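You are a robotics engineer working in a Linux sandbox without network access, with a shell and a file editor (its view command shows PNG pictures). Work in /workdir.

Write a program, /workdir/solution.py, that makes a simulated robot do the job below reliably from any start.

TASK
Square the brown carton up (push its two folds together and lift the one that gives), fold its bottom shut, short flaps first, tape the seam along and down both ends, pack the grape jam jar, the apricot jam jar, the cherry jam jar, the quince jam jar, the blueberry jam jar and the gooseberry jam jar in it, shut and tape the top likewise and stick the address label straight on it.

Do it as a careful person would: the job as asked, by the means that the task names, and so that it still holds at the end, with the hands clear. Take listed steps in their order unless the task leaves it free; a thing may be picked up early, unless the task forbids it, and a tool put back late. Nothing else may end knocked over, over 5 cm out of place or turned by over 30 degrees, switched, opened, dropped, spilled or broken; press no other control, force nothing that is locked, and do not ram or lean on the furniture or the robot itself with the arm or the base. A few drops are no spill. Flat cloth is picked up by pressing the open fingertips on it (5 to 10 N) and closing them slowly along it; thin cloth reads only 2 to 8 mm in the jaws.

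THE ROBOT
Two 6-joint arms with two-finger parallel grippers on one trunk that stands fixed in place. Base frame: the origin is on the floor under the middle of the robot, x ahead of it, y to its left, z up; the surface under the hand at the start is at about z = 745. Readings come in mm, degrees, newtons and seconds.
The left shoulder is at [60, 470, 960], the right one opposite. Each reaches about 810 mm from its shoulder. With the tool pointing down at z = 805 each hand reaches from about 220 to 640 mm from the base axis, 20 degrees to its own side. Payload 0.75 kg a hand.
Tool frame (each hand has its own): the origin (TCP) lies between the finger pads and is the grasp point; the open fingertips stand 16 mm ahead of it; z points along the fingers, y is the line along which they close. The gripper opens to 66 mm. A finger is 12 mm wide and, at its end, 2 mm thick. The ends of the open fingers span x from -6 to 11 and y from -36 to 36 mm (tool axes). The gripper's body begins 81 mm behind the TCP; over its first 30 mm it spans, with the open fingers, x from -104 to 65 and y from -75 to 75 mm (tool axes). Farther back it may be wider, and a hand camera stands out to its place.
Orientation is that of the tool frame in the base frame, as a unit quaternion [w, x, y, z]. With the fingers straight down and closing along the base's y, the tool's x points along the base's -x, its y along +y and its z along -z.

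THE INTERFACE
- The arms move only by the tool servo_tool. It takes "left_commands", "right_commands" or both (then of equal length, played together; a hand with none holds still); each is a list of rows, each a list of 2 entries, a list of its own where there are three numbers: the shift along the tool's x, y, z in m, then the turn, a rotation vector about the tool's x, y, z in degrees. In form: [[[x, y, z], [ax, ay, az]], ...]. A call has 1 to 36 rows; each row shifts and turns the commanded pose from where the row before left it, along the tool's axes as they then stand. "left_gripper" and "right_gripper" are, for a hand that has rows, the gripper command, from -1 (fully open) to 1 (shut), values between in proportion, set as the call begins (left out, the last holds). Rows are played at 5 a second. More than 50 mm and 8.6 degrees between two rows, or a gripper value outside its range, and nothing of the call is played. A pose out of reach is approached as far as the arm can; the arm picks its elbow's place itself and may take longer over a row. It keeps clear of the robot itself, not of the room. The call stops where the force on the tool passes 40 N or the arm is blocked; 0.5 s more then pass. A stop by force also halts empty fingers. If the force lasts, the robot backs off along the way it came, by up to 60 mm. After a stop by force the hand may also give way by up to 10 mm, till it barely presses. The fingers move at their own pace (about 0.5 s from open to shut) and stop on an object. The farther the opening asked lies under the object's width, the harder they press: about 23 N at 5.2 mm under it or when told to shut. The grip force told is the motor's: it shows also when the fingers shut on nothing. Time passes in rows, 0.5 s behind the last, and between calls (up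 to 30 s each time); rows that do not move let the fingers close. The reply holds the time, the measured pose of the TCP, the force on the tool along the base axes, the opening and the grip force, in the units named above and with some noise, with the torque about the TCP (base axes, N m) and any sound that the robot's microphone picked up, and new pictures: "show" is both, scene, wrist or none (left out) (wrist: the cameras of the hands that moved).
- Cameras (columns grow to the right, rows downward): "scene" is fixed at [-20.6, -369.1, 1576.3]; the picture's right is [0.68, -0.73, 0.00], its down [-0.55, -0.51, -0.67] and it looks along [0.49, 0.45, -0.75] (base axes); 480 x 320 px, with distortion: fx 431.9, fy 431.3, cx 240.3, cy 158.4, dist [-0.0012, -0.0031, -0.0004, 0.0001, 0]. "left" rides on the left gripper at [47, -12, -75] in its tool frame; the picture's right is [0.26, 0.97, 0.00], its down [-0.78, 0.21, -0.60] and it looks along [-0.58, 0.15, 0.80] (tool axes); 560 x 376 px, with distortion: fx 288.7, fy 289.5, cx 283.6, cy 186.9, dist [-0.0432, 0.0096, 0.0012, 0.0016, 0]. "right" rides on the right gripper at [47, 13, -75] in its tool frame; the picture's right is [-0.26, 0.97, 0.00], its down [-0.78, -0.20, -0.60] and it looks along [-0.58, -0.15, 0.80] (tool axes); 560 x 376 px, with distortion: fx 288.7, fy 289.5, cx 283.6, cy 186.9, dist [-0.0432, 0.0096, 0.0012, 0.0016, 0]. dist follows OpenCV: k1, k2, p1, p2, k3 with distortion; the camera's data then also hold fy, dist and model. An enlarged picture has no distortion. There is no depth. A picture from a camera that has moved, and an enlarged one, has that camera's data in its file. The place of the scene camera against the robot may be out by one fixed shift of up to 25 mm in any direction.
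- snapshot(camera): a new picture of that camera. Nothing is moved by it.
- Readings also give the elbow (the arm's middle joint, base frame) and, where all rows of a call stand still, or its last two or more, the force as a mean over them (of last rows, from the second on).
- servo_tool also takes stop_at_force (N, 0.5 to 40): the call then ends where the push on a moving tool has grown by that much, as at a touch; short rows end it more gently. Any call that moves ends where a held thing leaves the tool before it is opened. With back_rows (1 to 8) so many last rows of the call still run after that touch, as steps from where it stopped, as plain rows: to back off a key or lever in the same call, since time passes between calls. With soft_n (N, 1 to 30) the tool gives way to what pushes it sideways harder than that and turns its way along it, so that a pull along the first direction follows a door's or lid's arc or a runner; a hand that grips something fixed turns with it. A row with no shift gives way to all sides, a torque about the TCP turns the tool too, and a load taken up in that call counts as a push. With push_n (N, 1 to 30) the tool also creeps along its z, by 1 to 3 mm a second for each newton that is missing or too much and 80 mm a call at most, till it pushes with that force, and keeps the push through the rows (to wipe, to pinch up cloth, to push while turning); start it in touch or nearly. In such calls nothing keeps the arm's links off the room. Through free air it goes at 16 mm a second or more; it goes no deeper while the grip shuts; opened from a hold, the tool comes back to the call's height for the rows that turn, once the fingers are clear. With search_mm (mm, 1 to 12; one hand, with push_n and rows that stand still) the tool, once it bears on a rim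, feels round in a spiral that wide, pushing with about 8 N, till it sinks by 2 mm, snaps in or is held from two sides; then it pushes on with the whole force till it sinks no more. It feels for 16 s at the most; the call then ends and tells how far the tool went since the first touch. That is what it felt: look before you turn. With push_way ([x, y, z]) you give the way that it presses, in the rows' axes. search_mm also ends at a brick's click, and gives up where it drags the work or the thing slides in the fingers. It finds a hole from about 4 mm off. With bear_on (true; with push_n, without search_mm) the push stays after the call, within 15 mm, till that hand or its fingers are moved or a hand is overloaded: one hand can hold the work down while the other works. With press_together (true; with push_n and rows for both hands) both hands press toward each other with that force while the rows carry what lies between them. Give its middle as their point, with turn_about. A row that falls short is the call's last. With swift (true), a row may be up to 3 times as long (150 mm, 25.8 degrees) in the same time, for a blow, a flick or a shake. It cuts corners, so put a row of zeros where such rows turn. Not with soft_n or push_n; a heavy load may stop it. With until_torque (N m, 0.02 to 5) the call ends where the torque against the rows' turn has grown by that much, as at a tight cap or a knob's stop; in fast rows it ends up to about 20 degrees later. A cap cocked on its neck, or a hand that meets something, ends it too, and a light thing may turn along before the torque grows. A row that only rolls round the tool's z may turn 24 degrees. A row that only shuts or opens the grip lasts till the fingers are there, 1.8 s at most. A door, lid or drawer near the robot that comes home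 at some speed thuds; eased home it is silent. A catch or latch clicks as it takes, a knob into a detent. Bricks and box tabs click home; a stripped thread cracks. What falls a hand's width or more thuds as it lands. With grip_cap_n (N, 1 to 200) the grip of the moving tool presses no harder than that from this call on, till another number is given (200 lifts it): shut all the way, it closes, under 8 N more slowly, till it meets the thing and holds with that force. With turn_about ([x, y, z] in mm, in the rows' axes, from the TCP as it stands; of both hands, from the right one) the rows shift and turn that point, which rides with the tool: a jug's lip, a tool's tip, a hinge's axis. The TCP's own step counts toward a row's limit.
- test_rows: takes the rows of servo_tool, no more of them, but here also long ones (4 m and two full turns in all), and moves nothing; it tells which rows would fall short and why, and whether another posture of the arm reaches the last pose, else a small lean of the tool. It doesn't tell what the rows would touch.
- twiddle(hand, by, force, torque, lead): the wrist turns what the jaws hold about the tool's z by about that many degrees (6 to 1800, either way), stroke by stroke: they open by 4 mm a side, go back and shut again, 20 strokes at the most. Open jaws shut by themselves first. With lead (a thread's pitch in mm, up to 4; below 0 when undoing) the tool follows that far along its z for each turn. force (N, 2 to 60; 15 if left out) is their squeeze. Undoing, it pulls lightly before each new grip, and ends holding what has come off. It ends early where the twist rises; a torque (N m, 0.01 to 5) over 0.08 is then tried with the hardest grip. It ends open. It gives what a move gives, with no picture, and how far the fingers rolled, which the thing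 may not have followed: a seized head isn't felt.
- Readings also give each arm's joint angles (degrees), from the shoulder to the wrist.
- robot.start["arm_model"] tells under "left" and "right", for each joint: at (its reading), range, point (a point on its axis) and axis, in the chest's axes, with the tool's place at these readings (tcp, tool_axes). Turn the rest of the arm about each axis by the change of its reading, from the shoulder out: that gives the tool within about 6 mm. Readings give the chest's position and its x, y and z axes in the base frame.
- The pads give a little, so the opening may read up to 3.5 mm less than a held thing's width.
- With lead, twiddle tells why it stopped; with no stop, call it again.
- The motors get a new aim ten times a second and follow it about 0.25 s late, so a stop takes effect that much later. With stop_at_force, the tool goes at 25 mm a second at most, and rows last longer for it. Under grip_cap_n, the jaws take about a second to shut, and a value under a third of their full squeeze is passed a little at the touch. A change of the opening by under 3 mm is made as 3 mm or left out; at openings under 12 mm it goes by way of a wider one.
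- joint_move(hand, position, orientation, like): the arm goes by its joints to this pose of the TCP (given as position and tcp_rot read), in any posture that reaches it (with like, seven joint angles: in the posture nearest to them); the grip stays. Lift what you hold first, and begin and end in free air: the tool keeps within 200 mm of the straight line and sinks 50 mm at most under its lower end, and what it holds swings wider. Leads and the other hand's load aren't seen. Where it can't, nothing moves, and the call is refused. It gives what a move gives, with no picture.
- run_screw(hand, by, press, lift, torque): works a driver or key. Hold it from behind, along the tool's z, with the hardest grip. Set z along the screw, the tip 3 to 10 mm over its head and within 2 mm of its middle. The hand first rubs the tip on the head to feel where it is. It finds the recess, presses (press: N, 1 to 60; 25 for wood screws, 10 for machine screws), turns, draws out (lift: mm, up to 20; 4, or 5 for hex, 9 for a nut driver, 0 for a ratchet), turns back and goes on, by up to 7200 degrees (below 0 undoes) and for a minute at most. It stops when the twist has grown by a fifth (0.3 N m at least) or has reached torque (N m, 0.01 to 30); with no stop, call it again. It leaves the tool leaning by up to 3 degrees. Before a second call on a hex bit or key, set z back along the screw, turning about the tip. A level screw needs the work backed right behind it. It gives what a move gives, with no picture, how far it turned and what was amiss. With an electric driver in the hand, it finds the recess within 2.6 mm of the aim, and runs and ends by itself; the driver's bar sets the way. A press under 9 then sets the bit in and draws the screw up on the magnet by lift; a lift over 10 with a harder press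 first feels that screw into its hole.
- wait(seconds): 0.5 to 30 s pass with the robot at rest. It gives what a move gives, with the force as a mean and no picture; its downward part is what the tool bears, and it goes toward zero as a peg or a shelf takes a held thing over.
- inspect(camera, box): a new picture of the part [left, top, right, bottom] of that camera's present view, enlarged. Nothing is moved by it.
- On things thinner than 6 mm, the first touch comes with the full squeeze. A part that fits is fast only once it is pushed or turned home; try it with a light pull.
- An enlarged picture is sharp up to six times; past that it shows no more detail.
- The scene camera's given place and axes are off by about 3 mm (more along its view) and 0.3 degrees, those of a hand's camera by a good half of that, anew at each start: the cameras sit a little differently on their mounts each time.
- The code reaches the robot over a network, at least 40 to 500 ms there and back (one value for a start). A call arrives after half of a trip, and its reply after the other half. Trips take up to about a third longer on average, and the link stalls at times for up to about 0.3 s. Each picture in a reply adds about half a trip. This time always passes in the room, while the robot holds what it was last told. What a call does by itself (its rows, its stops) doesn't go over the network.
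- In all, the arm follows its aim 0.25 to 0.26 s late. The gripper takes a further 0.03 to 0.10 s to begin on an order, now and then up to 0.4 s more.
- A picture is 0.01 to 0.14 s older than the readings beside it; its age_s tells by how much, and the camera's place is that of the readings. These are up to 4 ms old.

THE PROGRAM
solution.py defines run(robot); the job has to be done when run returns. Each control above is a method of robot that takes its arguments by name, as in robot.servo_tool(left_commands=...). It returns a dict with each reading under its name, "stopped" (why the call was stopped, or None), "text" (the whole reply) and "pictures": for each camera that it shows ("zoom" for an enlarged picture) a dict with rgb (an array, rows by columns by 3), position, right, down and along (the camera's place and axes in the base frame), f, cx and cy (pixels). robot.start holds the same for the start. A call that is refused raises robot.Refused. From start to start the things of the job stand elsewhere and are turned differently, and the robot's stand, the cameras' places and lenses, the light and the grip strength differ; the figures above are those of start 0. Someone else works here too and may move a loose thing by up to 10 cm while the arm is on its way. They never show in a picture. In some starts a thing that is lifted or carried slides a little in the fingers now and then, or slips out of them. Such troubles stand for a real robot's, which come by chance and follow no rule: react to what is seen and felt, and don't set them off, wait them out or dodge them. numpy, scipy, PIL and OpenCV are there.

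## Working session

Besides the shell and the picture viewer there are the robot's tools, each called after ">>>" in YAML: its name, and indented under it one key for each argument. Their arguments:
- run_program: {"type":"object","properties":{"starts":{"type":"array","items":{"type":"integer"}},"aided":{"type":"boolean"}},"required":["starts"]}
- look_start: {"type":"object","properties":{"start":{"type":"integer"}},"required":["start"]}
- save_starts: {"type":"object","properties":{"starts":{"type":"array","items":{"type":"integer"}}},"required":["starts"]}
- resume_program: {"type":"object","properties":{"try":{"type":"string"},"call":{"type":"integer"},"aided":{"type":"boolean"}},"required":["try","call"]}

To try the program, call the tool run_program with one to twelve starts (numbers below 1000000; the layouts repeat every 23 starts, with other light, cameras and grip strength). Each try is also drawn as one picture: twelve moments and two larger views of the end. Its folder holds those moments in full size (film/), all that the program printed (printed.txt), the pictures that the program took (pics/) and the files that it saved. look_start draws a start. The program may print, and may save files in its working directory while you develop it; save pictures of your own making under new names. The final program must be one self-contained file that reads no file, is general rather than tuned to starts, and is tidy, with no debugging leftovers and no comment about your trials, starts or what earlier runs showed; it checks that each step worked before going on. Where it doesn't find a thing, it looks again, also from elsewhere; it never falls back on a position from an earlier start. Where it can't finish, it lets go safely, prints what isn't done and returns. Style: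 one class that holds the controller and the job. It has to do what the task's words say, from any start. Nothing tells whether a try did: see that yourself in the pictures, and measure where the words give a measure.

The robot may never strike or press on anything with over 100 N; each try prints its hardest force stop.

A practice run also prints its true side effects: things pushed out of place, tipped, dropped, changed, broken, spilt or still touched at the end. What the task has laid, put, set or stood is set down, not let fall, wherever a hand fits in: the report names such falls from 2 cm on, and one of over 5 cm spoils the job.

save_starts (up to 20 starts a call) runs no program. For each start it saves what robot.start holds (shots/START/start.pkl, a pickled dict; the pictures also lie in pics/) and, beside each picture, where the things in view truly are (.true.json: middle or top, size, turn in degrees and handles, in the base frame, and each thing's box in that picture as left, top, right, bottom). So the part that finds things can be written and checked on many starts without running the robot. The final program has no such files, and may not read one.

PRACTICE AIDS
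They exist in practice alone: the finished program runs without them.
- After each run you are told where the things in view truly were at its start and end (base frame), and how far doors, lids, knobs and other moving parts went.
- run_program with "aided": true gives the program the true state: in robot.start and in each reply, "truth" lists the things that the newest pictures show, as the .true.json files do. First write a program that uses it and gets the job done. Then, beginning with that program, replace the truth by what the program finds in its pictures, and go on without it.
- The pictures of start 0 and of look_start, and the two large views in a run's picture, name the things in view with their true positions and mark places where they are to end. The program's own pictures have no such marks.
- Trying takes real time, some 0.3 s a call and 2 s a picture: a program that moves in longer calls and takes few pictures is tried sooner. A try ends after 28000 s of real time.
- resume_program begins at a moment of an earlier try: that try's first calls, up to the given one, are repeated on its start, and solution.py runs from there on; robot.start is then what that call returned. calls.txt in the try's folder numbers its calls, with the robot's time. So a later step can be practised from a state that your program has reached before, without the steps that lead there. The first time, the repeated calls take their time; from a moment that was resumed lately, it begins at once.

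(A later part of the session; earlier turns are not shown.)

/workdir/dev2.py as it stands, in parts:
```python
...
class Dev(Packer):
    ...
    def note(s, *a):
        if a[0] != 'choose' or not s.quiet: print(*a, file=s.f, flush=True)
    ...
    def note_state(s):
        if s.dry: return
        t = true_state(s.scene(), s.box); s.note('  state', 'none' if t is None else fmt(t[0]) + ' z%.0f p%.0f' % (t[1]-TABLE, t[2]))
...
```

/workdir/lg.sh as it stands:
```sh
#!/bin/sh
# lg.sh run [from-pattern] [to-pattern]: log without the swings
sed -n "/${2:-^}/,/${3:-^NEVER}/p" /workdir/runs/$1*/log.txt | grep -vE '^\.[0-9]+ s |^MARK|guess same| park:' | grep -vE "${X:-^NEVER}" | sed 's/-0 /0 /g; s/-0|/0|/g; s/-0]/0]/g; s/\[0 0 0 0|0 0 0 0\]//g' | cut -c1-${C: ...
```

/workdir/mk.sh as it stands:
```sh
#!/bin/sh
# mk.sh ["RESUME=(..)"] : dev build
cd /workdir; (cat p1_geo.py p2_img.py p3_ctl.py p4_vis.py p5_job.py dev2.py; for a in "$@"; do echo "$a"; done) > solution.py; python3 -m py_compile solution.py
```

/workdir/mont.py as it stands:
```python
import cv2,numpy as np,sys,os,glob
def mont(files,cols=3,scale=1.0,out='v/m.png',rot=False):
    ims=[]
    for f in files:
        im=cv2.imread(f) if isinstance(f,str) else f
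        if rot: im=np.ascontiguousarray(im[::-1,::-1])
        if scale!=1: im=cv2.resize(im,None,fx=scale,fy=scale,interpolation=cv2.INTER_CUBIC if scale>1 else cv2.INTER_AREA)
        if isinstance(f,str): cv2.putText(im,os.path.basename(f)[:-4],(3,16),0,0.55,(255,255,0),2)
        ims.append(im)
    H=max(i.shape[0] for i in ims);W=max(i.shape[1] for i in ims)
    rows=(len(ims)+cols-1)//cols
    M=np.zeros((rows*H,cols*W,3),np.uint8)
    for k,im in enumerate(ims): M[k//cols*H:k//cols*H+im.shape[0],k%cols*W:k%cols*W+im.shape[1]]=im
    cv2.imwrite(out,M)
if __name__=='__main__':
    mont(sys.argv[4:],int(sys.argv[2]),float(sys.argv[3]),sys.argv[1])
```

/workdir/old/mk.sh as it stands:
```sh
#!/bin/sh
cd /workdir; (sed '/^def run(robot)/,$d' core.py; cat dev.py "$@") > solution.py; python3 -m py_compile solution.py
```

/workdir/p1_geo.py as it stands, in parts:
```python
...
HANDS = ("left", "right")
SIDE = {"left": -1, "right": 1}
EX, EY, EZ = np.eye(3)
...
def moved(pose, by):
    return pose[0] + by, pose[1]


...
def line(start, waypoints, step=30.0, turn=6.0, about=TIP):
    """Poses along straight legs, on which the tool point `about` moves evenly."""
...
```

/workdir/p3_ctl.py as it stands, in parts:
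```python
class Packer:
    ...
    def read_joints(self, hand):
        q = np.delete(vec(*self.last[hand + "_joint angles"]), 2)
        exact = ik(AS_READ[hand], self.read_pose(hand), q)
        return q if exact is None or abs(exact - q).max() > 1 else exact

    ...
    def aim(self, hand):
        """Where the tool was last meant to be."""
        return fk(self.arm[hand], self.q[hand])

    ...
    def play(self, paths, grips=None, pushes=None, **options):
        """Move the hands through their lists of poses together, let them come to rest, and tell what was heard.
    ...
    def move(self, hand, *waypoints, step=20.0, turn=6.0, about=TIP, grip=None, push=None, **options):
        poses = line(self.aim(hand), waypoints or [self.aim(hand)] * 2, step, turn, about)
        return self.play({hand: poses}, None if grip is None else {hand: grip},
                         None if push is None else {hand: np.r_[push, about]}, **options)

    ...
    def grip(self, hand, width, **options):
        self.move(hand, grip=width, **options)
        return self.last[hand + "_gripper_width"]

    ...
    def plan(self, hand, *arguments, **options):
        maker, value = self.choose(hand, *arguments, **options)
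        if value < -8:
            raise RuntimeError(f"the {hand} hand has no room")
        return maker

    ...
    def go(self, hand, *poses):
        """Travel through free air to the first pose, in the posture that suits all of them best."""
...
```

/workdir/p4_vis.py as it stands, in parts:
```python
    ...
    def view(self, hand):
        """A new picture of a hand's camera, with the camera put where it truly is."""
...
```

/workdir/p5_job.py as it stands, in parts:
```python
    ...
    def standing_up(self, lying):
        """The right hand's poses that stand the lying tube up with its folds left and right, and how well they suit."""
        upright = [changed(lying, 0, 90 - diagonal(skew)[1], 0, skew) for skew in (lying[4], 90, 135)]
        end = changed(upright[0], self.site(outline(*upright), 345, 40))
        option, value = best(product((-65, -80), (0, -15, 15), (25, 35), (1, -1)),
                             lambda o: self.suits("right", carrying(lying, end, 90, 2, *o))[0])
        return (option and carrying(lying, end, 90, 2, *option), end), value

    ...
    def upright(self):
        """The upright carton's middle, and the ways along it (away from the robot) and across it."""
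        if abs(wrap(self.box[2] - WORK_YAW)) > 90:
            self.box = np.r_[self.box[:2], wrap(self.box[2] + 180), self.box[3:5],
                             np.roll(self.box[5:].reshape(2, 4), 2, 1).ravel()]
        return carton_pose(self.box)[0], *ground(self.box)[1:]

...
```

```bash
cd /workdir && ./lg.sh 101 '== 1' 'table' ; ./lg.sh 101 '== 2' '== 3'; ./lg.sh 101 '== 4'; grep -n "def " sk.py | head -40
```

```text
== 1 opening the carton
GOAL [367.4  49.8   5. ] 10
WAY 69 2 [([372.0, 51.0, 8.0], (90, 66, 100))]
.51 p slide:1009 |l [320 177 760] e[0 1.9 0.7] F[-2 4 0] w66 |r [286 -103 761] e[-0.9 -1 0.9] F[-2 -2 1] w66
.52 p slide:1010 |l [319 166 760] e[-1 0.1 0.1] F[2 3 -1] w66 |r [287 -93 761] e[-0.6 -0.1 1.3] F[-3 -9 2] w66
.53 p slide:1011 |l [290 172 760] e[-0.2 -1.2 0.6] F[2 3 0] w66 |r [280 -89 761] e[1.1 -1.3 0.8] F[2 -5 0] w66
.54 p slide:1012 |l [289 181 760] e[-0.6 -0.7 -0.2] F[-1 0 -2] w66 |r [279 -94 760] e[-0.7 2.1 0.7] F[-1 0 0] w66
.55 p slide:1013 |l [288 189 808] e[-1.1 1 -1.3] F[0 0 0] w66 |r [279 -103 808] e[-1 -0.5 -1.5] F[1 2 -4] w66
  BOX 384 53 y5.1 r90 k2.1   guess 367 50 y5.0 r90 k2.1 
.67 p open_up:1025 |r [315 -109 767] e[0.1 -0.1 1 ] F[-1 -1 0] w0
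.68 p open_up:1026 |r [316 -107 756] e[1.7 2.4 5.4] F[-2 -5 6] w0
table -1.6
== 2 standing it up
.99 p carry:1066 |r [347 -23 835] e[-1.2 -0.3 1.5] F[-4 -4 0] w60
.100 p carry:1067 |r [348 -22 836] e[-0.7 0.3 2.6] F[-3 -2 1] w3
.101 p carry:1069 |r [319 32 966] e[5.3 -0.2 17.4] F[0 1 12] w2
.102 p carry:1070 |r [324 31 964] e[10.3 -1.2 23.5] F[-1 -3 14] w2
  state 379 62 y78.5 r8 k46.5 [0 -1 -11 -1|0 0 0 0] z136 p7
.104 p carry:1072 |r [316 33 951] e[2.3 1.2 10.8] F[1 -2 3] w30
.105 p carry:1073 |r [308 13 1016] e[-1.1 1.2 -1.2] F[-2 -3 -3] w30
  BOX 361 47 y92.7 r0 k46.7 [0 -1 -1 0|0 1 0 0]  guess 360 45 y75.9 r0 k34.5 
== 3 squaring it
== 4 placing it
.147 p carry:1066 |l [301 94 942] e[0.7 0.6 1.6] F[1 0 0] w60
.148 p carry:1067 |l [301 94 942] e[0.5 0.8 1.7] F[1 0 0] w2
.149 p carry:1069 |l [373 67 946] e[0.5 0.8 -1.8] F[1 1 -2] w2
.150 p carry:1070 |l [374 66 941] e[1.5 -0.3 1.5] F[-2 4 -2] w2
  state 325 17 y-31.2 r0 k83.9 [0 -1 0 0|0 1 0 -1] z119 p-0
.152 p carry:1072 |l [373 66 942] e[0.9 0.2 1.7] F[-2 3 -2] w30
.153 p carry:1073 |l [372 67 1022] e[-0.2 0.7 1.7] F[2 -2 0] w30
  BOX 324 17 y-31.2 r0 k83.8 [0 -1 0 0|0 1 0 -1]  guess 335 5 y-31.5 r0 k92.5 [0 -1 0 0|0 1 0 -1]
.163 p carry:1066 |l [371 74 941] e[0.8 1.2 1.2] F[2 0 -1] w60
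.164 p carry:1067 |l [371 73 941] e[0.6 0.7 1.3] F[0 0 0] w2
.165 p carry:1069 |l [382 60 948] e[0.4 0.1 -0.3] F[1 -3 -1] w2
.166 p carry:1070 |l [381 61 941] e[-0.1 0.6 1.1] F[-1 1 0] w2
  state 337 9 y-31.2 r0 k83.7 [0 -1 0 0|0 1 0 -1] z119 p-0
.168 p carry:1072 |l [381 61 941] e[0.1 0.5 1.1] F[2 -2 1] w30
.169 p carry:1073 |l [381 61 1022] e[-0.6 0.4 1.8] F[-7 9 -4] w30
  BOX 337 9 y-31.2 r0 k83.7 [0 -1 0 0|0 1 0 -1]  guess 335 5 y-31.5 r0 k83.8 [0 -1 0 0|0 1 0 -1]
== 5 shutting and taping its bottom
.180 p crease_short_flaps:1135 |l [259 61 986] e[0 1.5 0 ] F[-2 4 -1] w44 |r [412 -47 984] e[0.5 1.4 -1.6] F[8 10 2] w44
.181 p crease_short_flaps:1139 |l [281 44 976] e[-4.3 0.5 -2.6] F[-2 -1 -2] w44
.182 p crease_short_flaps:1139 |r [387 -34 981] e[2.4 -1.5 2.6] F[4 2 1] w44
.183 p crease_short_flaps:1140 |l [280 45 1021] e[-2.5 -0.5 0.4] F[-1 -1 0] w44 |r [388 -35 1021] e[0.3 -0.6 1.1] F[-2 -4 -2] w44
  BOX 324 30 y-38.1 r0 k83.6 [-1 33 -3 4|0 1 0 -1]  guess 337 9 y-31.2 r0 k83.7 [0 55 0 55|0 1 0 -1]
EXC close_end:1304/shut_flaps:1163/crease_short_flaps:1143 RuntimeError('a short flap stays up')
1:def squeeze_pose(M,out,half,up,alpha,cam,over=0):
4:def carry(b,M0,A0,M1,A1,axis,spot,bottom=70,top=70,over=11):
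34:def hook_pose(P,ex,side,elev,tilt,turn,cam,width=66):
43:def stop_pose(P,yaw,lean):
45:def corners(side,width=66): return np.array([[3+x,side*width/2,16] for x in(-6,6)])
46:def claw(P,inward,side,elev,tilt,turn,cam,width=66):
54:def flat(b):
57:def prod(P,toward,lean,cam):
61:def thin(P,toward,lean,x):
63:def choose(b,hand,options,make,boxes=None,width=66,start=60,other=False):
72:def pin_pose(P,toward,az,cam,lean=45):
75:def tube_boxes(A,R,th,lo=-118.5,hi=118.5):
77:def tube_points(th):
79:def standing(M,yaw,th,up):
83:def arch(p0,R0,p1,R1,points,high=90,n=16):
89:def diagonal(th): return np.hypot(200+140*cos(th),140*sin(th)),np.degrees(np.arctan2(140*sin(th),200+140*cos(th)))
90:def cradle(M,az,th,sg,pitch,width,over=0,cam=1,height=138):
96:def middle(fit):
98:def place(b,hand,M1,yaw1):
102:    def path(cam):
108:def pusher(P,inward,lean,cam=1):
111:def fork(P,i,lean,side,cam,width):
115:def flap_point(M,i,long,a,r,along=0):
117:def upright(b):
121:def pinch_flap(M,i,long,a,back,al,lean,cam,r=32):
125:def shut(b,M,u,v,start=0,deep=115,crease=True):
127:    def go(step=12,grips=None,pushes=None,**L): return cfit(b,r=b.play({h:b.line(b.aim(h),P,step) for h,P in L.items()},grips,pushes,show='scene'))
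146:    def lp(a,r,out,al,side,cam,lean=None):
```

```bash
cd /workdir && sed -n 111,145p sk.py; cat old/e20.py | head -40; cd runs/101_start4/pics; ls | grep scene.png | tr '\n' ' '; grep -n "call\|state 379" ../log.txt | head -8
```

```text
def fork(P,i,lean,side,cam,width):
    """outer finger's inner tip edge at P, pushing along i; body leans outward by lean and along i x z by side"""
    R=rot(i,side)@frame(i*sin(lean)-EZ*cos(lean),x=cam*np.cross(i,EZ)); y=R[:,1]*np.sign(R[:,1]@i)
    return P-R@TIP+y*width/2+6*abs(sin(side))*EZ,R
def flap_point(M,i,long,a,r,along=0):
    return M-(70 if long else 100)*i+(48.5 if long else 44.5)*EZ+r*(EZ*cos(a)+i*sin(a))+3.5*(EZ*sin(a)-i*cos(a))+along*np.cross(i,EZ)
def upright(b):
    cfit(b); M,yaw=middle(b.fit); M=M-3.5*EZ; u=rot(EZ,yaw)@EX
    if u[0]<0: u=-u
    return M,u,np.cross(EZ,u)
def pinch_flap(M,i,long,a,back,al,lean,cam,r=32):
    """jaws on the flap that folds along i, at angle a"""
    e=np.cross(i,EZ); H=M-(70 if long else 100)*i+(48.5 if long else 44.5)*EZ; R=frame(e*sin(lean)-EZ*cos(lean),y=cam*i)
    p=-1.75*i+al*e+r*EZ-R@TIP-back*R[:,2]; T=rot(e,-a); return H+T@p,T@R
def shut(b,M,u,v,start=0,deep=115,crease=True):
    dry=hasattr(b,'dry'); W=44; I={'left':u,'right':-u}
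    def go(step=12,grips=None,pushes=None,**L): return cfit(b,r=b.play({h:b.line(b.aim(h),P,step) for h,P in L.items()},grips,pushes,show='scene'))
    g=lambda h,a,r,out,*o:fork(flap_point(M,I[h],0,a,r)-out*I[h],I[h],*o,W)
    o={h:choose(b,h,[(l,s,c) for l in (20,30) for s in (0,10,-10,20,-20,30,-30) for c in (1,-1)],lambda *s:[g(h,*a,*s) for a in((start,95,18),(0,15,0),(45,50,0),(90,50,0),(deep,50,0))]) for h in HANDS}
    f=lambda h,a,r,out=0:g(h,a,r,out,*o[h]); L=lambda *a:[f('left',*x) for x in a]; Rr=lambda *a:[f('right',*x) for x in a]
    for h in HANDS: b.go(h,f(h,start,95,18),f(h,90,50))
    sweep=[(a,54) for a in np.linspace(start,deep,9)]
    go(left=L((start,55,18),(start,55,4)),right=Rr((start,55,18),(start,55,4)),grips={h:W for h in HANDS})
    go(left=L(*sweep)); go(left=L(*sweep[::-1][:6])); go(right=Rr(*sweep)); go(right=Rr(*sweep[::-1][:6],(20,95,10))); b.mark('s')
    l=lambda a,r,out=0:fork(flap_point(M,u,0,a,r)+20*v-out*u,u,35,0,1,0)
    r=lambda a,r,up=0:fork(flap_point(M,-u,0,a,r)-15*v+up*EZ,-u,0,-14,-1,66)
    go(left=L((20,95,10))); b.go('left',l(20,85),l(90,42)); b.go('right',r(30,90),r(92,66),r(92,67,60))
    go(left=[l(20,85),l(45,50),l(70,44),l(93,42)],grips={'left':0})
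    go(right=[r(35,55),r(45,52),r(70,52),r(92,54)],grips={'right':66}); go(right=[r(92,69,-3)],step=5,pushes={'right':-6*EZ}); go(left=[l(70,44),l(45,50),l(10,95,10)]); b.mark('h')
    if crease:
        p=lambda a,back,al,lean,cam:pinch_flap(M,-v,1,a,back,al,lean,cam)
        o=choose(b,'left',[(al,l,c) for al in (70,55) for l in (-55,-45) for c in (1,-1)],lambda *o:[p(a,k,*o) for a,k in((0,70),(0,0),(25,0),(45,0))],other=True)
        l=lambda a,back=0:p(a,back,*o)
        b.go('left',l(0,70),l(45)); b.move('left',l(0),grip=40,step=15); b.note(b.grip('left',0))
        go(left=[l(a) for a in range(5,46,5)],pushes={'left':-8*EZ}); go(left=[l(a) for a in (40,35,30,25)],pushes={'left':0*EZ}); b.grip('left',30); go(left=[l(22,70)])
RESUME=('048_start4','d')
def job(b):
    A,R,th=cfit(b); u,w,n=R.T; b.extra=tube_boxes(A,R,th)
    b.go('left',(vec(380,330,1050),down(0)))
    M=vec(335,40,0); az=90; A1,R1=standing(M,az-diagonal(th)[1],th,-1); pts=tube_points(th)
    def path(d,a,pitch,cam):
        H=140*(EX*cos(th)+EZ*sin(th))+d*EX-48.5*EY+1.75*EZ
        Rt=frame(rot(EZ,a)@EY,y=cam*EZ); pt=H-26*EY
        tilt=rot(u,-pitch); R0=tilt@R@Rt; p0=A+R@H-28*w+3*n
        held=(pts-pt)@Rt
        return [(p0-75*w+10*n,R0),(p0,R0)]+arch(p0,R0,A1+R1@pt,R1@Rt,held)
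    o=choose(b,'right',[(d,a,p,c) for p in (25,35) for d in (35,20) for a in (0,-15,15) for c in (1,-1)],path)
    P=path(*o); val,Q=ease('right',P,b.fixed,66,60); b.note(Q[0],Q[-1])
    b.move('right',b.aim('right'),grip=66)
    b.travel('right',Q[0]); b.move('right',P[1],step=15); b.note(b.grip('right',0)); cfit(b,r=b.call('snapshot',camera='scene'))
    cfit(b,r=b.move('right',P[2],step=20,show='scene'))
    cfit(b,r=b.move('right',*P[3:-1],show='scene'))
    cfit(b,r=b.move('right',(P[-1][0]+15*EZ,P[-1][1]),show='scene'))
    cfit(b,r=b.move('right',P[-1],step=5,show='scene'))
    b.grip('right',30); cfit(b,r=b.shift('right',90*EZ,show='scene')); b.mark('a')
    A,R,th=b.fit; u,w,n=R.T; b.extra=tube_boxes(A,R,th); M=A+100*u+70*(u*cos(th)+n*sin(th)); az=np.degrees(np.arctan2(u[1],u[0]))+diagonal(th)[1]
    f=lambda h,t,over=0:cradle(M,az,t,-SIDE[h],30,26,over)
    for h in HANDS: b.note(ease(h,[f(h,th,-70)]+[f(h,t) for t in (th,90,120,150)],b.fixed)[0]); b.go(h,f(h,th,-70),f(h,th),f(h,150))
    go=lambda L,step,**k:cfit(b,r=b.play({h:b.line(b.aim(h),[f(h,*a) for a in L],step) for h in HANDS},show='scene',**k))
    go([(th,-5)],15,grips={h:26 for h in HANDS}); b.mark('b')
    for t0,t1 in ((50,90),(100,130),(135,148)): go([(t,4) for t in np.linspace(t0,t1,5)],10)
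    go([(t,0) for t in np.linspace(140,90,6)]+[(90,-40)],10); b.mark('c')
000_scene.png 057_scene.png 063_scene.png 076_scene.png 083_scene.png 093_scene.png 098_scene.png 102_scene.png 104_scene.png 114_scene.png 119_scene.png 125_scene.png 132_scene.png 136_scene.png 142_scene.png 149_scene.png 154_scene.png 157_scene.png 166_scene.png 170_scene.png 175_scene.png 182_scene.png 186_scene.png 191_scene.png 198_scene.png 203_scene.png 215_scene.png 2:MARK 0 call 0 t0 cpu0
31:MARK 1 call 45 t72 cpu9
76:MARK 2 call 93 t182 cpu12
84:  state 379 62 y78.5 r8 k46.5 [-0 -1 -11 -1|0 -0 0 0] z136 p7
91:MARK 3 call 110 t215 cpu12
117:MARK 4 call 142 t278 cpu13
143:MARK 5 call 174 t338 cpu14
```

```bash
cd /workdir && cat > probe.py <<'E'
def probe(self):
    M, u, _ = self.upright(); deepest = 115
    first = {"left": self.box[8], "right": self.box[6]}
    options = list(product((20, 30), (0, 10, -10, 20, -20, 30, -30), (1, -1)))
    hands = {hand: self.plan(hand, partial(folding, M, -SIDE[hand] * u, False, 44, 0), options,
                             [(first[hand], 95, 18), (0, 15), (45, 50), (90, 50), (deepest, 50)]) for hand in HANDS}
    self.note([h.args[-3:] for h in hands.values()])
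    for hand in HANDS:
        self.go(hand, hands[hand](first[hand], 95, 18), hands[hand](90, 50))
    self.play({hand: line(self.aim(hand), [hands[hand](first[hand], 55, out) for out in (18, 4)], 12)
               for hand in HANDS}, dict.fromkeys(HANDS, 44))
    for hand in HANDS:
        for a in (0, 15, 30, 45, 70, 95, 115):
            self.move(hand, hands[hand](a, 54), step=12); self.view(hand); self.note_state()
        self.move(hand, *[hands[hand](a, 54) for a in (90, 60, 30)], step=12); self.note_state()
Dev.work = probe
E
./mk.sh "RESUME=('101_start4',5)" "$(cat probe.py)"; cd runs/101_start4/pics;  python3 ../../../mont.py ../../../v/m.png 2 1.4 114_scene.png 119_scene.png
```

```text
(no output)
```

>>> resume_program:
  try: "101_start4"
  call: 174
  aided: true

```text
start 4: the program ran to its end; ended at 404 s after 49 calls; force stops 0; side effects: jam carton left is still touched; jam carton left bottom is still touched; jam carton right bottom is still touched; picture: runs/102_start4/film.png
truly, at the start (base frame, mm): grape jam jar middle [544.0, 383.0, 783.0], turned 126.0 degrees; brown carton inside top [317.0, -5.0, 818.0], turned 0.0 degrees; apricot jam jar middle [503.0, 463.0, 783.0], turned 104.0 degrees; cherry jam jar middle [467.0, 342.0, 783.0], turned 138.0 degrees; quince jam jar middle [425.0, 422.0, 783.0], turned 113.0 degrees; blueberry jam jar middle [389.0, 301.0, 783.0], turned 118.0 degrees; gooseberry jam jar middle [347.0, 381.0, 783.0], turned 130.0 degrees; address label middle [443.0, -176.0, 820.0], turned -87.0 degrees; brown carton left wall middle [286.0, 37.0, 753.0], turned to 2.0 degrees (shut 90.0, open 0.0); brown carton left bottom flap middle [287.0, -43.0, 753.0], turned to 0.0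 degrees (shut 90.0, open 0.0); brown carton left top flap middle [286.0, 116.0, 753.0], turned to 0.0 degrees (shut 90.0, open 0.0); brown carton front bottom flap middle [317.0, -47.0, 747.0], turned to 0.0 degrees (shut 90.0, open 0.0); brown carton front top flap middle [316.0, 121.0, 747.0], turned to 0.0 degrees (shut 90.0, open 0.0); brown carton back wall middle [456.0, 38.0, 756.0], turned to 178.0 degrees (shut 90.0, open 0.0); brown carton back bottom flap middle [457.0, -46.0, 756.0], turned to 0.0 degrees (shut 90.0, open 0.0); brown carton back top flap middle [456.0, 121.0, 756.0], turned to 0.0 degrees (shut 90.0, open 0.0)
truly, at the end (base frame, mm): brown carton middle [297.0, -57.0, 886.0], turned -28.0 degrees; grape jam jar middle [544.0, 383.0, 783.0], turned 126.0 degrees; brown carton inside top [341.0, -1.0, 929.0], turned -28.0 degrees; apricot jam jar middle [503.0, 463.0, 783.0], turned 104.0 degrees; cherry jam jar middle [467.0, 342.0, 783.0], turned 138.0 degrees; quince jam jar middle [425.0, 422.0, 783.0], turned 113.0 degrees; blueberry jam jar middle [389.0, 301.0, 783.0], turned 118.0 degrees; gooseberry jam jar middle [347.0, 381.0, 783.0], turned 130.0 degrees; address label middle [443.0, -176.0, 820.0], turned -87.0 degrees; brown carton left bottom flap middle [272.0, 34.0, 991.0], turned to 3.6 degrees (shut 90.0, open 0.0); brown carton right bottom flap middle [419.0, -40.0, 931.0], turned to 47.8 degrees (shut 90.0, open 0.0); brown carton left wall middle [251.0, 48.0, 915.0], turned to 83.6 degrees (shut 90.0, open 0.0); brown carton back bottom flap middle [399.0, 52.0, 967.0], turned to -6.9 degrees (shut 90.0, open 0.0); brown carton front bottom flap middle [316.0, -71.0, 967.0], turned to -1.4 degrees (shut 90.0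, open 0.0); brown carton right wall middle [424.0, -44.0, 858.0], turned to 83.6 degrees (shut 90.0, open 0.0); brown carton back wall middle [378.0, 62.0, 886.0], turned to 96.4 degrees (shut 90.0, open 0.0)
truly, parts that move: brown carton left wall turns from 90 (shut) to 0 (open) degrees: 2 at the start, 2 to 134.5 on the way, 83.6 at the end; brown carton left bottom flap turns from 90 (shut) to 0 (open) degrees: 0 at the start, -1.2 to 17.3 on the way, 3.6 at the end; brown carton left top flap turns from 90 (shut) to 0 (open) degrees: 0 at the start, -8.4 to 0 on the way, -1.1 at the end; brown carton front bottom flap turns from 90 (shut) to 0 (open) degrees: 0 at the start, -1.4 to 0.2 on the way, -1.4 at the end; brown carton front top flap turns from 90 (shut) to 0 (open) degrees: 0 at the start, 0 to 15.8 on the way, 3.3 at the end; brown carton back wall turns from 90 (shut) to 0 (open) degrees: 178 at the start, 45.5 to 178 on the way, 96.4 at the end; brown carton back bottom flap turns from 90 (shut) to 0 (open) degrees: 0 at the start, -18.7 to 0.6 on the way, -6.9 at the end; brown carton back top flap turns from 90 (shut) to 0 (open) degrees: 0 at the start, -0.3 to 0.1 on the way, 0.1 at the end
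```

View /workdir/v/m.png

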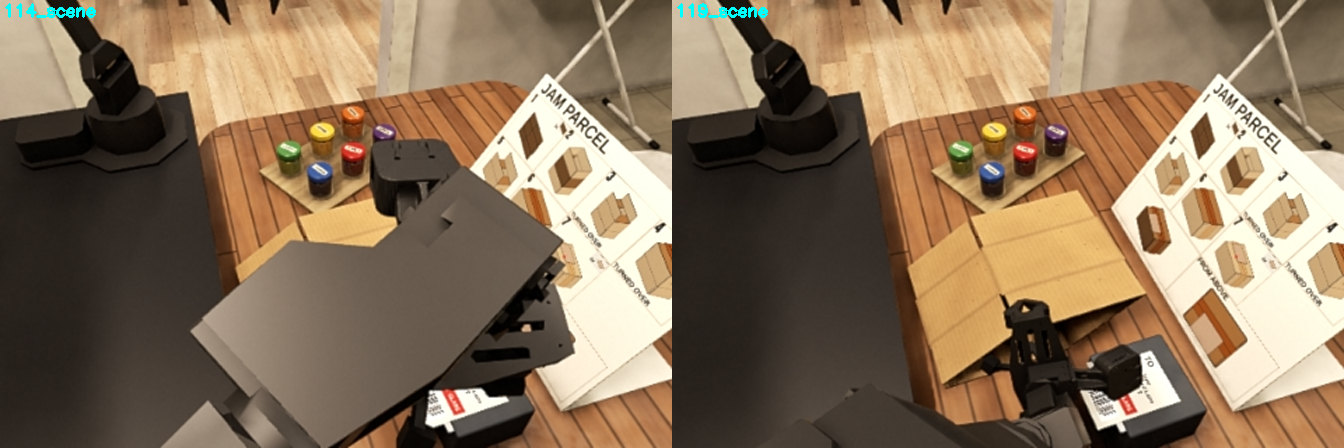

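```bash
cd /workdir && ./lg.sh 102; ls runs/102_start4/pics | grep png | tail -34 | tr '\n' ' '
```

```text
[(20, 0, 1), (20, -20, 1)]
.177 p probe:1702 |l [259 60 986] e[-0.1 0.3 0.2] F[2 -3 0] w44 |r [412 -48 984] e[0.8 0.8 -1.5] F[9 9 2] w44
.178 p probe:1706 |l [263 58 984] e[0.2 0.7 -0.2] F[-1 3 -2] w44
  state 337 9 y-30.7 r0 k82.9 [0 -1 0 0|0 1 0 -1] z119 p0
.181 p probe:1706 |l [272 50 983] e[-2.6 0.4 -0.3] F[-2 2 0] w44
  state 343 4 y-30.2 r0 k82.0 [0 2 0 3|0 1 0 -1] z119 p-0
.184 p probe:1706 |l [281 42 979] e[-5.1 -1.1 1.2] F[-5 7 -2] w44
  state 348 0 y-30.2 r0 k78.2 [0 6 0 8|0 1 0 -1] z119 p0
.187 p probe:1706 |l [289 35 973] e[-6.9 -2.4 2.6] F[-5 4 0] w44
  state 353 -6 y-29.8 r0 k78.5 [0 9 0 13|0 1 0 -1] z119 p-0
.190 p probe:1706 |l [298 28 956] e[-9.4 -2.7 5.3] F[-6 5 3] w45
  state 362 -15 y-28.6 r0 k79.5 [-1 14 0 17|0 1 0 -1] z119 p0
.193 p probe:1706 |l [300 25 932] e[-10.9 -3.8 4.7] F[-7 4 4] w45
  state 368 -23 y-27.2 r0 k73.1 [-1 -1 -3 8|0 1 0 -1] z119 p-0
.196 p probe:1706 |l [299 22 927] e[-8.2 -9.4 18.4] F[-4 1 16] w45
  state 368 -25 y-26.0 r0 k71.4 [-1 -1 -4 6|0 1 0 -1] z119 p-0
.199 p probe:1707 |l [284 43 976] e[-2.5 -0.2 -1.9] F[1 -5 0] w44
  state 341 3 y-27.1 r4 k77.1 [-1 -1 -2 3|0 1 0 -1] z143 p-14
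.201 p probe:1706 |r [417 -53 983] e[10.3 -7.4 -1.4] F[10 6 1] w44
  state 340 4 y-27.3 r4 k78.0 [-1 16 -2 3|0 1 0 -1] z142 p-15
.204 p probe:1706 |r [410 -50 981] e[16 -11.8 -2.3] F[12 6 1] w44
  state 338 3 y-27.4 r4 k79.0 [-1 21 -2 4|0 1 0 -1] z141 p-15
.207 p probe:1706 |r [402 -45 980] e[19 -12.9 1.7] F[9 2 1] w45
  state 337 4 y-27.3 r4 k79.4 [-1 29 -3 4|0 1 0 -1] z141 p-15
.210 p probe:1706 |r [394 -38 975] e[21 -12 5.2] F[11 4 4] w44
  state 336 3 y-27.2 r3 k80.6 [-1 40 -5 4|0 1 0 -1] z140 p-16
.213 p probe:1706 |r [385 -29 964] e[22.9 -9.4 13.7] F[8 -1 8] w44
  state 337 4 y-26.8 r3 k80.6 [-1 57 -11 4|0 1 0 -1] z140 p-16
.216 p probe:1706 |r [385 -25 956] e[27.1 -7.3 29.6] F[4 -6 14] w44
  state 338 5 y-26.5 r3 k80.5 [-1 64 -15 4|0 1 0 -1] z141 p-16
.219 p probe:1706 |r [387 -22 952] e[25.9 -2.4 44 ] F[-2 -10 22] w44
  state 339 6 y-26.0 r3 k80.3 [-1 67 -19 4|0 1 0 -1] z141 p-16
.222 p probe:1707 |r [385 -33 981] e[1.8 -1.2 3.6] F[-1 -3 0] w44
  state 337 2 y-27.8 r2 k83.6 [-1 48 -7 4|0 1 0 -1] z141 p-16
211_scene.png 216_left.png 217_scene.png 219_left.png 220_scene.png 222_left.png 223_scene.png 225_left.png 226_scene.png 228_left.png 229_scene.png 231_left.png 232_scene.png 234_left.png 235_scene.png 237_scene.png 239_right.png 240_scene.png 242_right.png 243_scene.png 245_right.png 246_scene.png 248_right.png 249_scene.png 251_right.png 252_scene.png 254_right.png 255_scene.png 257_right.png 258_scene.png 260_scene.png 
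```

```bash
cd /workdir/runs/101_start4/pics;  python3 ../../../mont.py ../../../v/m.png 1 1.8 125_scene.png
```

```text
(no output)
```

View /workdir/v/m.png

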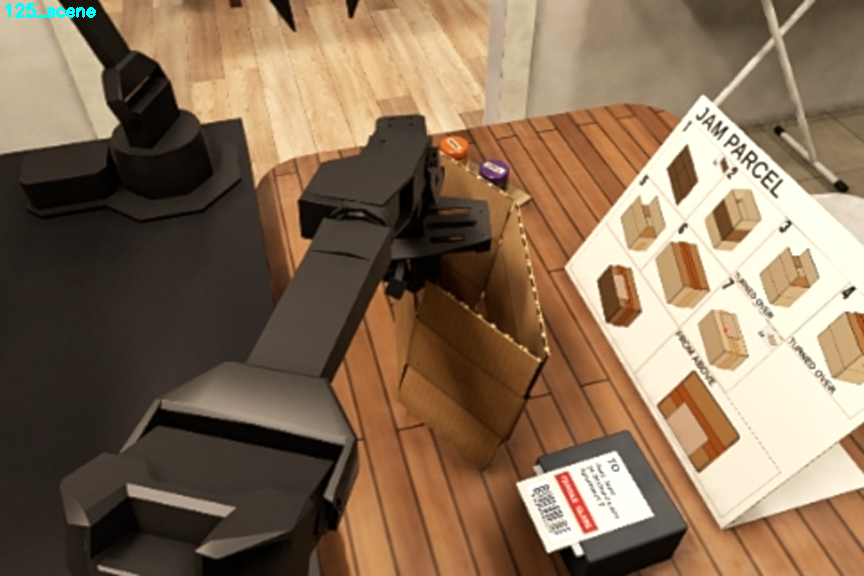

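```bash
cd /workdir && cat > probe.py <<'E'
def probe(self):
    poses, end = self.standing_up(self.box)[0]; hand = 'right'
    self.go(hand, *poses)
    self.move(hand, poses[1], step=15, grip=60); self.grip(hand, 0); self.note_state()
    for a, b in ((2, 3), (3, 7), (7, -3)):
        self.move(hand, *poses[a:b]); self.view('left'); self.note_state()
    for z in (60, 40, 25, 12, 0):
        self.move(hand, moved(poses[-2], z*EZ), step=8); self.view('left'); self.note_state(); self.note(self.q[hand], self.read_joints(hand)+self.errors[hand][:6]-self.q[hand])
Dev.work = probe
E
./mk.sh "RESUME=('101_start4',2)" "$(cat probe.py)"
```

```text
(no output)
```

>>> resume_program:
  try: "101_start4"
  call: 93
  aided: true

```text
start 4: the program ran to its end; ended at 212 s after 17 calls; force stops 0; side effects: jam carton back bottom is still touched; jam carton left bottom is still touched; picture: runs/103_start4/film.png
truly, at the start (base frame, mm): grape jam jar middle [544.0, 383.0, 783.0], turned 126.0 degrees; brown carton inside top [317.0, -5.0, 818.0], turned 0.0 degrees; apricot jam jar middle [503.0, 463.0, 783.0], turned 104.0 degrees; cherry jam jar middle [467.0, 342.0, 783.0], turned 138.0 degrees; quince jam jar middle [425.0, 422.0, 783.0], turned 113.0 degrees; blueberry jam jar middle [389.0, 301.0, 783.0], turned 118.0 degrees; gooseberry jam jar middle [347.0, 381.0, 783.0], turned 130.0 degrees; address label middle [443.0, -176.0, 820.0], turned -87.0 degrees; brown carton left wall middle [286.0, 37.0, 753.0], turned to 2.0 degrees (shut 90.0, open 0.0); brown carton left bottom flap middle [287.0, -43.0, 753.0], turned to 0.0 degrees (shut 90.0, open 0.0); brown carton left top flap middle [286.0, 116.0, 753.0], turned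 to 0.0 degrees (shut 90.0, open 0.0); brown carton front bottom flap middle [317.0, -47.0, 747.0], turned to 0.0 degrees (shut 90.0, open 0.0); brown carton front top flap middle [316.0, 121.0, 747.0], turned to 0.0 degrees (shut 90.0, open 0.0); brown carton back wall middle [456.0, 38.0, 756.0], turned to 178.0 degrees (shut 90.0, open 0.0); brown carton back bottom flap middle [457.0, -46.0, 756.0], turned to 0.0 degrees (shut 90.0, open 0.0); brown carton back top flap middle [456.0, 121.0, 756.0], turned to 0.0 degrees (shut 90.0, open 0.0)
truly, at the end (base frame, mm): brown carton middle [419.0, 14.0, 897.0], turned 77.0 degrees; grape jam jar middle [544.0, 383.0, 783.0], turned 126.0 degrees; cherry jam jar middle [467.0, 342.0, 783.0], turned 138.0 degrees; blueberry jam jar middle [389.0, 301.0, 783.0], turned 118.0 degrees; address label middle [443.0, -176.0, 820.0], turned -87.0 degrees; brown carton back bottom flap middle [334.0, 110.0, 1007.0], turned to -8.6 degrees (shut 90.0, open 0.0); brown carton left bottom flap middle [359.0, -42.0, 980.0], turned to -1.3 degrees (shut 90.0, open 0.0); brown carton back wall middle [327.0, 120.0, 924.0], turned to 127.4 degrees (shut 90.0, open 0.0); brown carton front bottom flap middle [431.0, 3.0, 979.0], turned to -0.0 degrees (shut 90.0, open 0.0); brown carton left wall middle [349.0, -31.0, 901.0], turned to 52.6 degrees (shut 90.0, open 0.0); brown carton right bottom flap middle [409.0, 155.0, 998.0], turned to -1.3 degrees (shut 90.0, open 0.0); brown carton right wall middle [397.0, 165.0, 920.0], turned to 52.6 degrees (shut 90.0, open 0.0); brown carton back top flap middle [316.0, 131.0, 842.0], turned to 0.0 degrees (shut 90.0, open 0.0); brown carton left top flap middle [337.0, -21.0, 823.0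], turned to -0.8 degrees (shut 90.0, open 0.0); brown carton front top flap middle [406.0, 25.0, 815.0], turned to 1.3 degrees (shut 90.0, open 0.0); brown carton right top flap middle [386.0, 175.0, 842.0], turned to 0.9 degrees (shut 90.0, open 0.0)
truly, parts that move: brown carton left wall turns from 90 (shut) to 0 (open) degrees: 2 at the start, 2 to 97.7 on the way, 52.6 at the end; brown carton left bottom flap turns from 90 (shut) to 0 (open) degrees: 0 at the start, -2.4 to 0 on the way, -1.3 at the end; brown carton left top flap turns from 90 (shut) to 0 (open) degrees: 0 at the start, -0.8 to 0 on the way, -0.8 at the end; brown carton front bottom flap turns from 90 (shut) to 0 (open) degrees: 0 at the start, -0.1 to 0.2 on the way, -0 at the end; brown carton front top flap turns from 90 (shut) to 0 (open) degrees: 0 at the start, 0 to 2.5 on the way, 1.3 at the end; brown carton back wall turns from 90 (shut) to 0 (open) degrees: 178 at the start, 82.3 to 178 on the way, 127.4 at the end; brown carton back bottom flap turns from 90 (shut) to 0 (open) degrees: 0 at the start, -13.3 to 0.6 on the way, -8.6 at the end; brown carton back top flap turns from 90 (shut) to 0 (open) degrees: 0 at the start, 0 to 0 on the way, 0 at the end
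EXC standing it up The truth value of an array with more than one element is ambiguous. Use a.any() or a.all()
```

```bash
cd /workdir && ./lg.sh 103; cd runs/103_start4/pics; python3 ../../../mont.py ../../../v/m.png 3 0.9 $(ls *left.png | tail -8 | sed -n '1p;3p;5,8p')
```

```text
.96 p probe:1696 |r [347 -23 835] e[-1.6 0 1.1] F[-1 -2 2] w60
.97 p probe:1696 |r [348 -22 836] e[-0.3 0.4 2.4] F[-3 -2 1] w3
  state 365 55 y0.9 r83 k24.2 [0 -1 -13 -2|0 0 0 0] z44 p0
.99 p probe:1698 |r [364 -8 985] e[0.7 -0.9 -3.4] F[3 3 -3] w2
  state 380 70 y18.1 r79 k51.1 [0 -1 -11 -1|0 0 0 0] z166 p2
.102 p probe:1698 |r [356 23 1042] e[-0.3 0.1 0.9] F[-1 1 0] w2
  state 377 68 y43.5 r48 k52.6 [0 -1 -10 -1|1 0 0 -1] z201 p4
.105 p probe:1698 |r [314 33 1026] e[0.1 0.2 -4.4] F[5 10 2] w2
  state 373 66 y77.0 r10 k52.7 [0 -1 -9 -1|1 0 0 -1] z196 p5
.108 p probe:1700 |r [315 33 996] e[0.4 0.9 -4.7] F[6 13 2] w2
  state 373 67 y76.8 r10 k52.7 [0 -1 -9 -1|1 0 0 -1] z166 p5
EXC note:1554 ValueError('The truth value of an array with more than one element is ambiguous. Use a.any() or a.all()')
```

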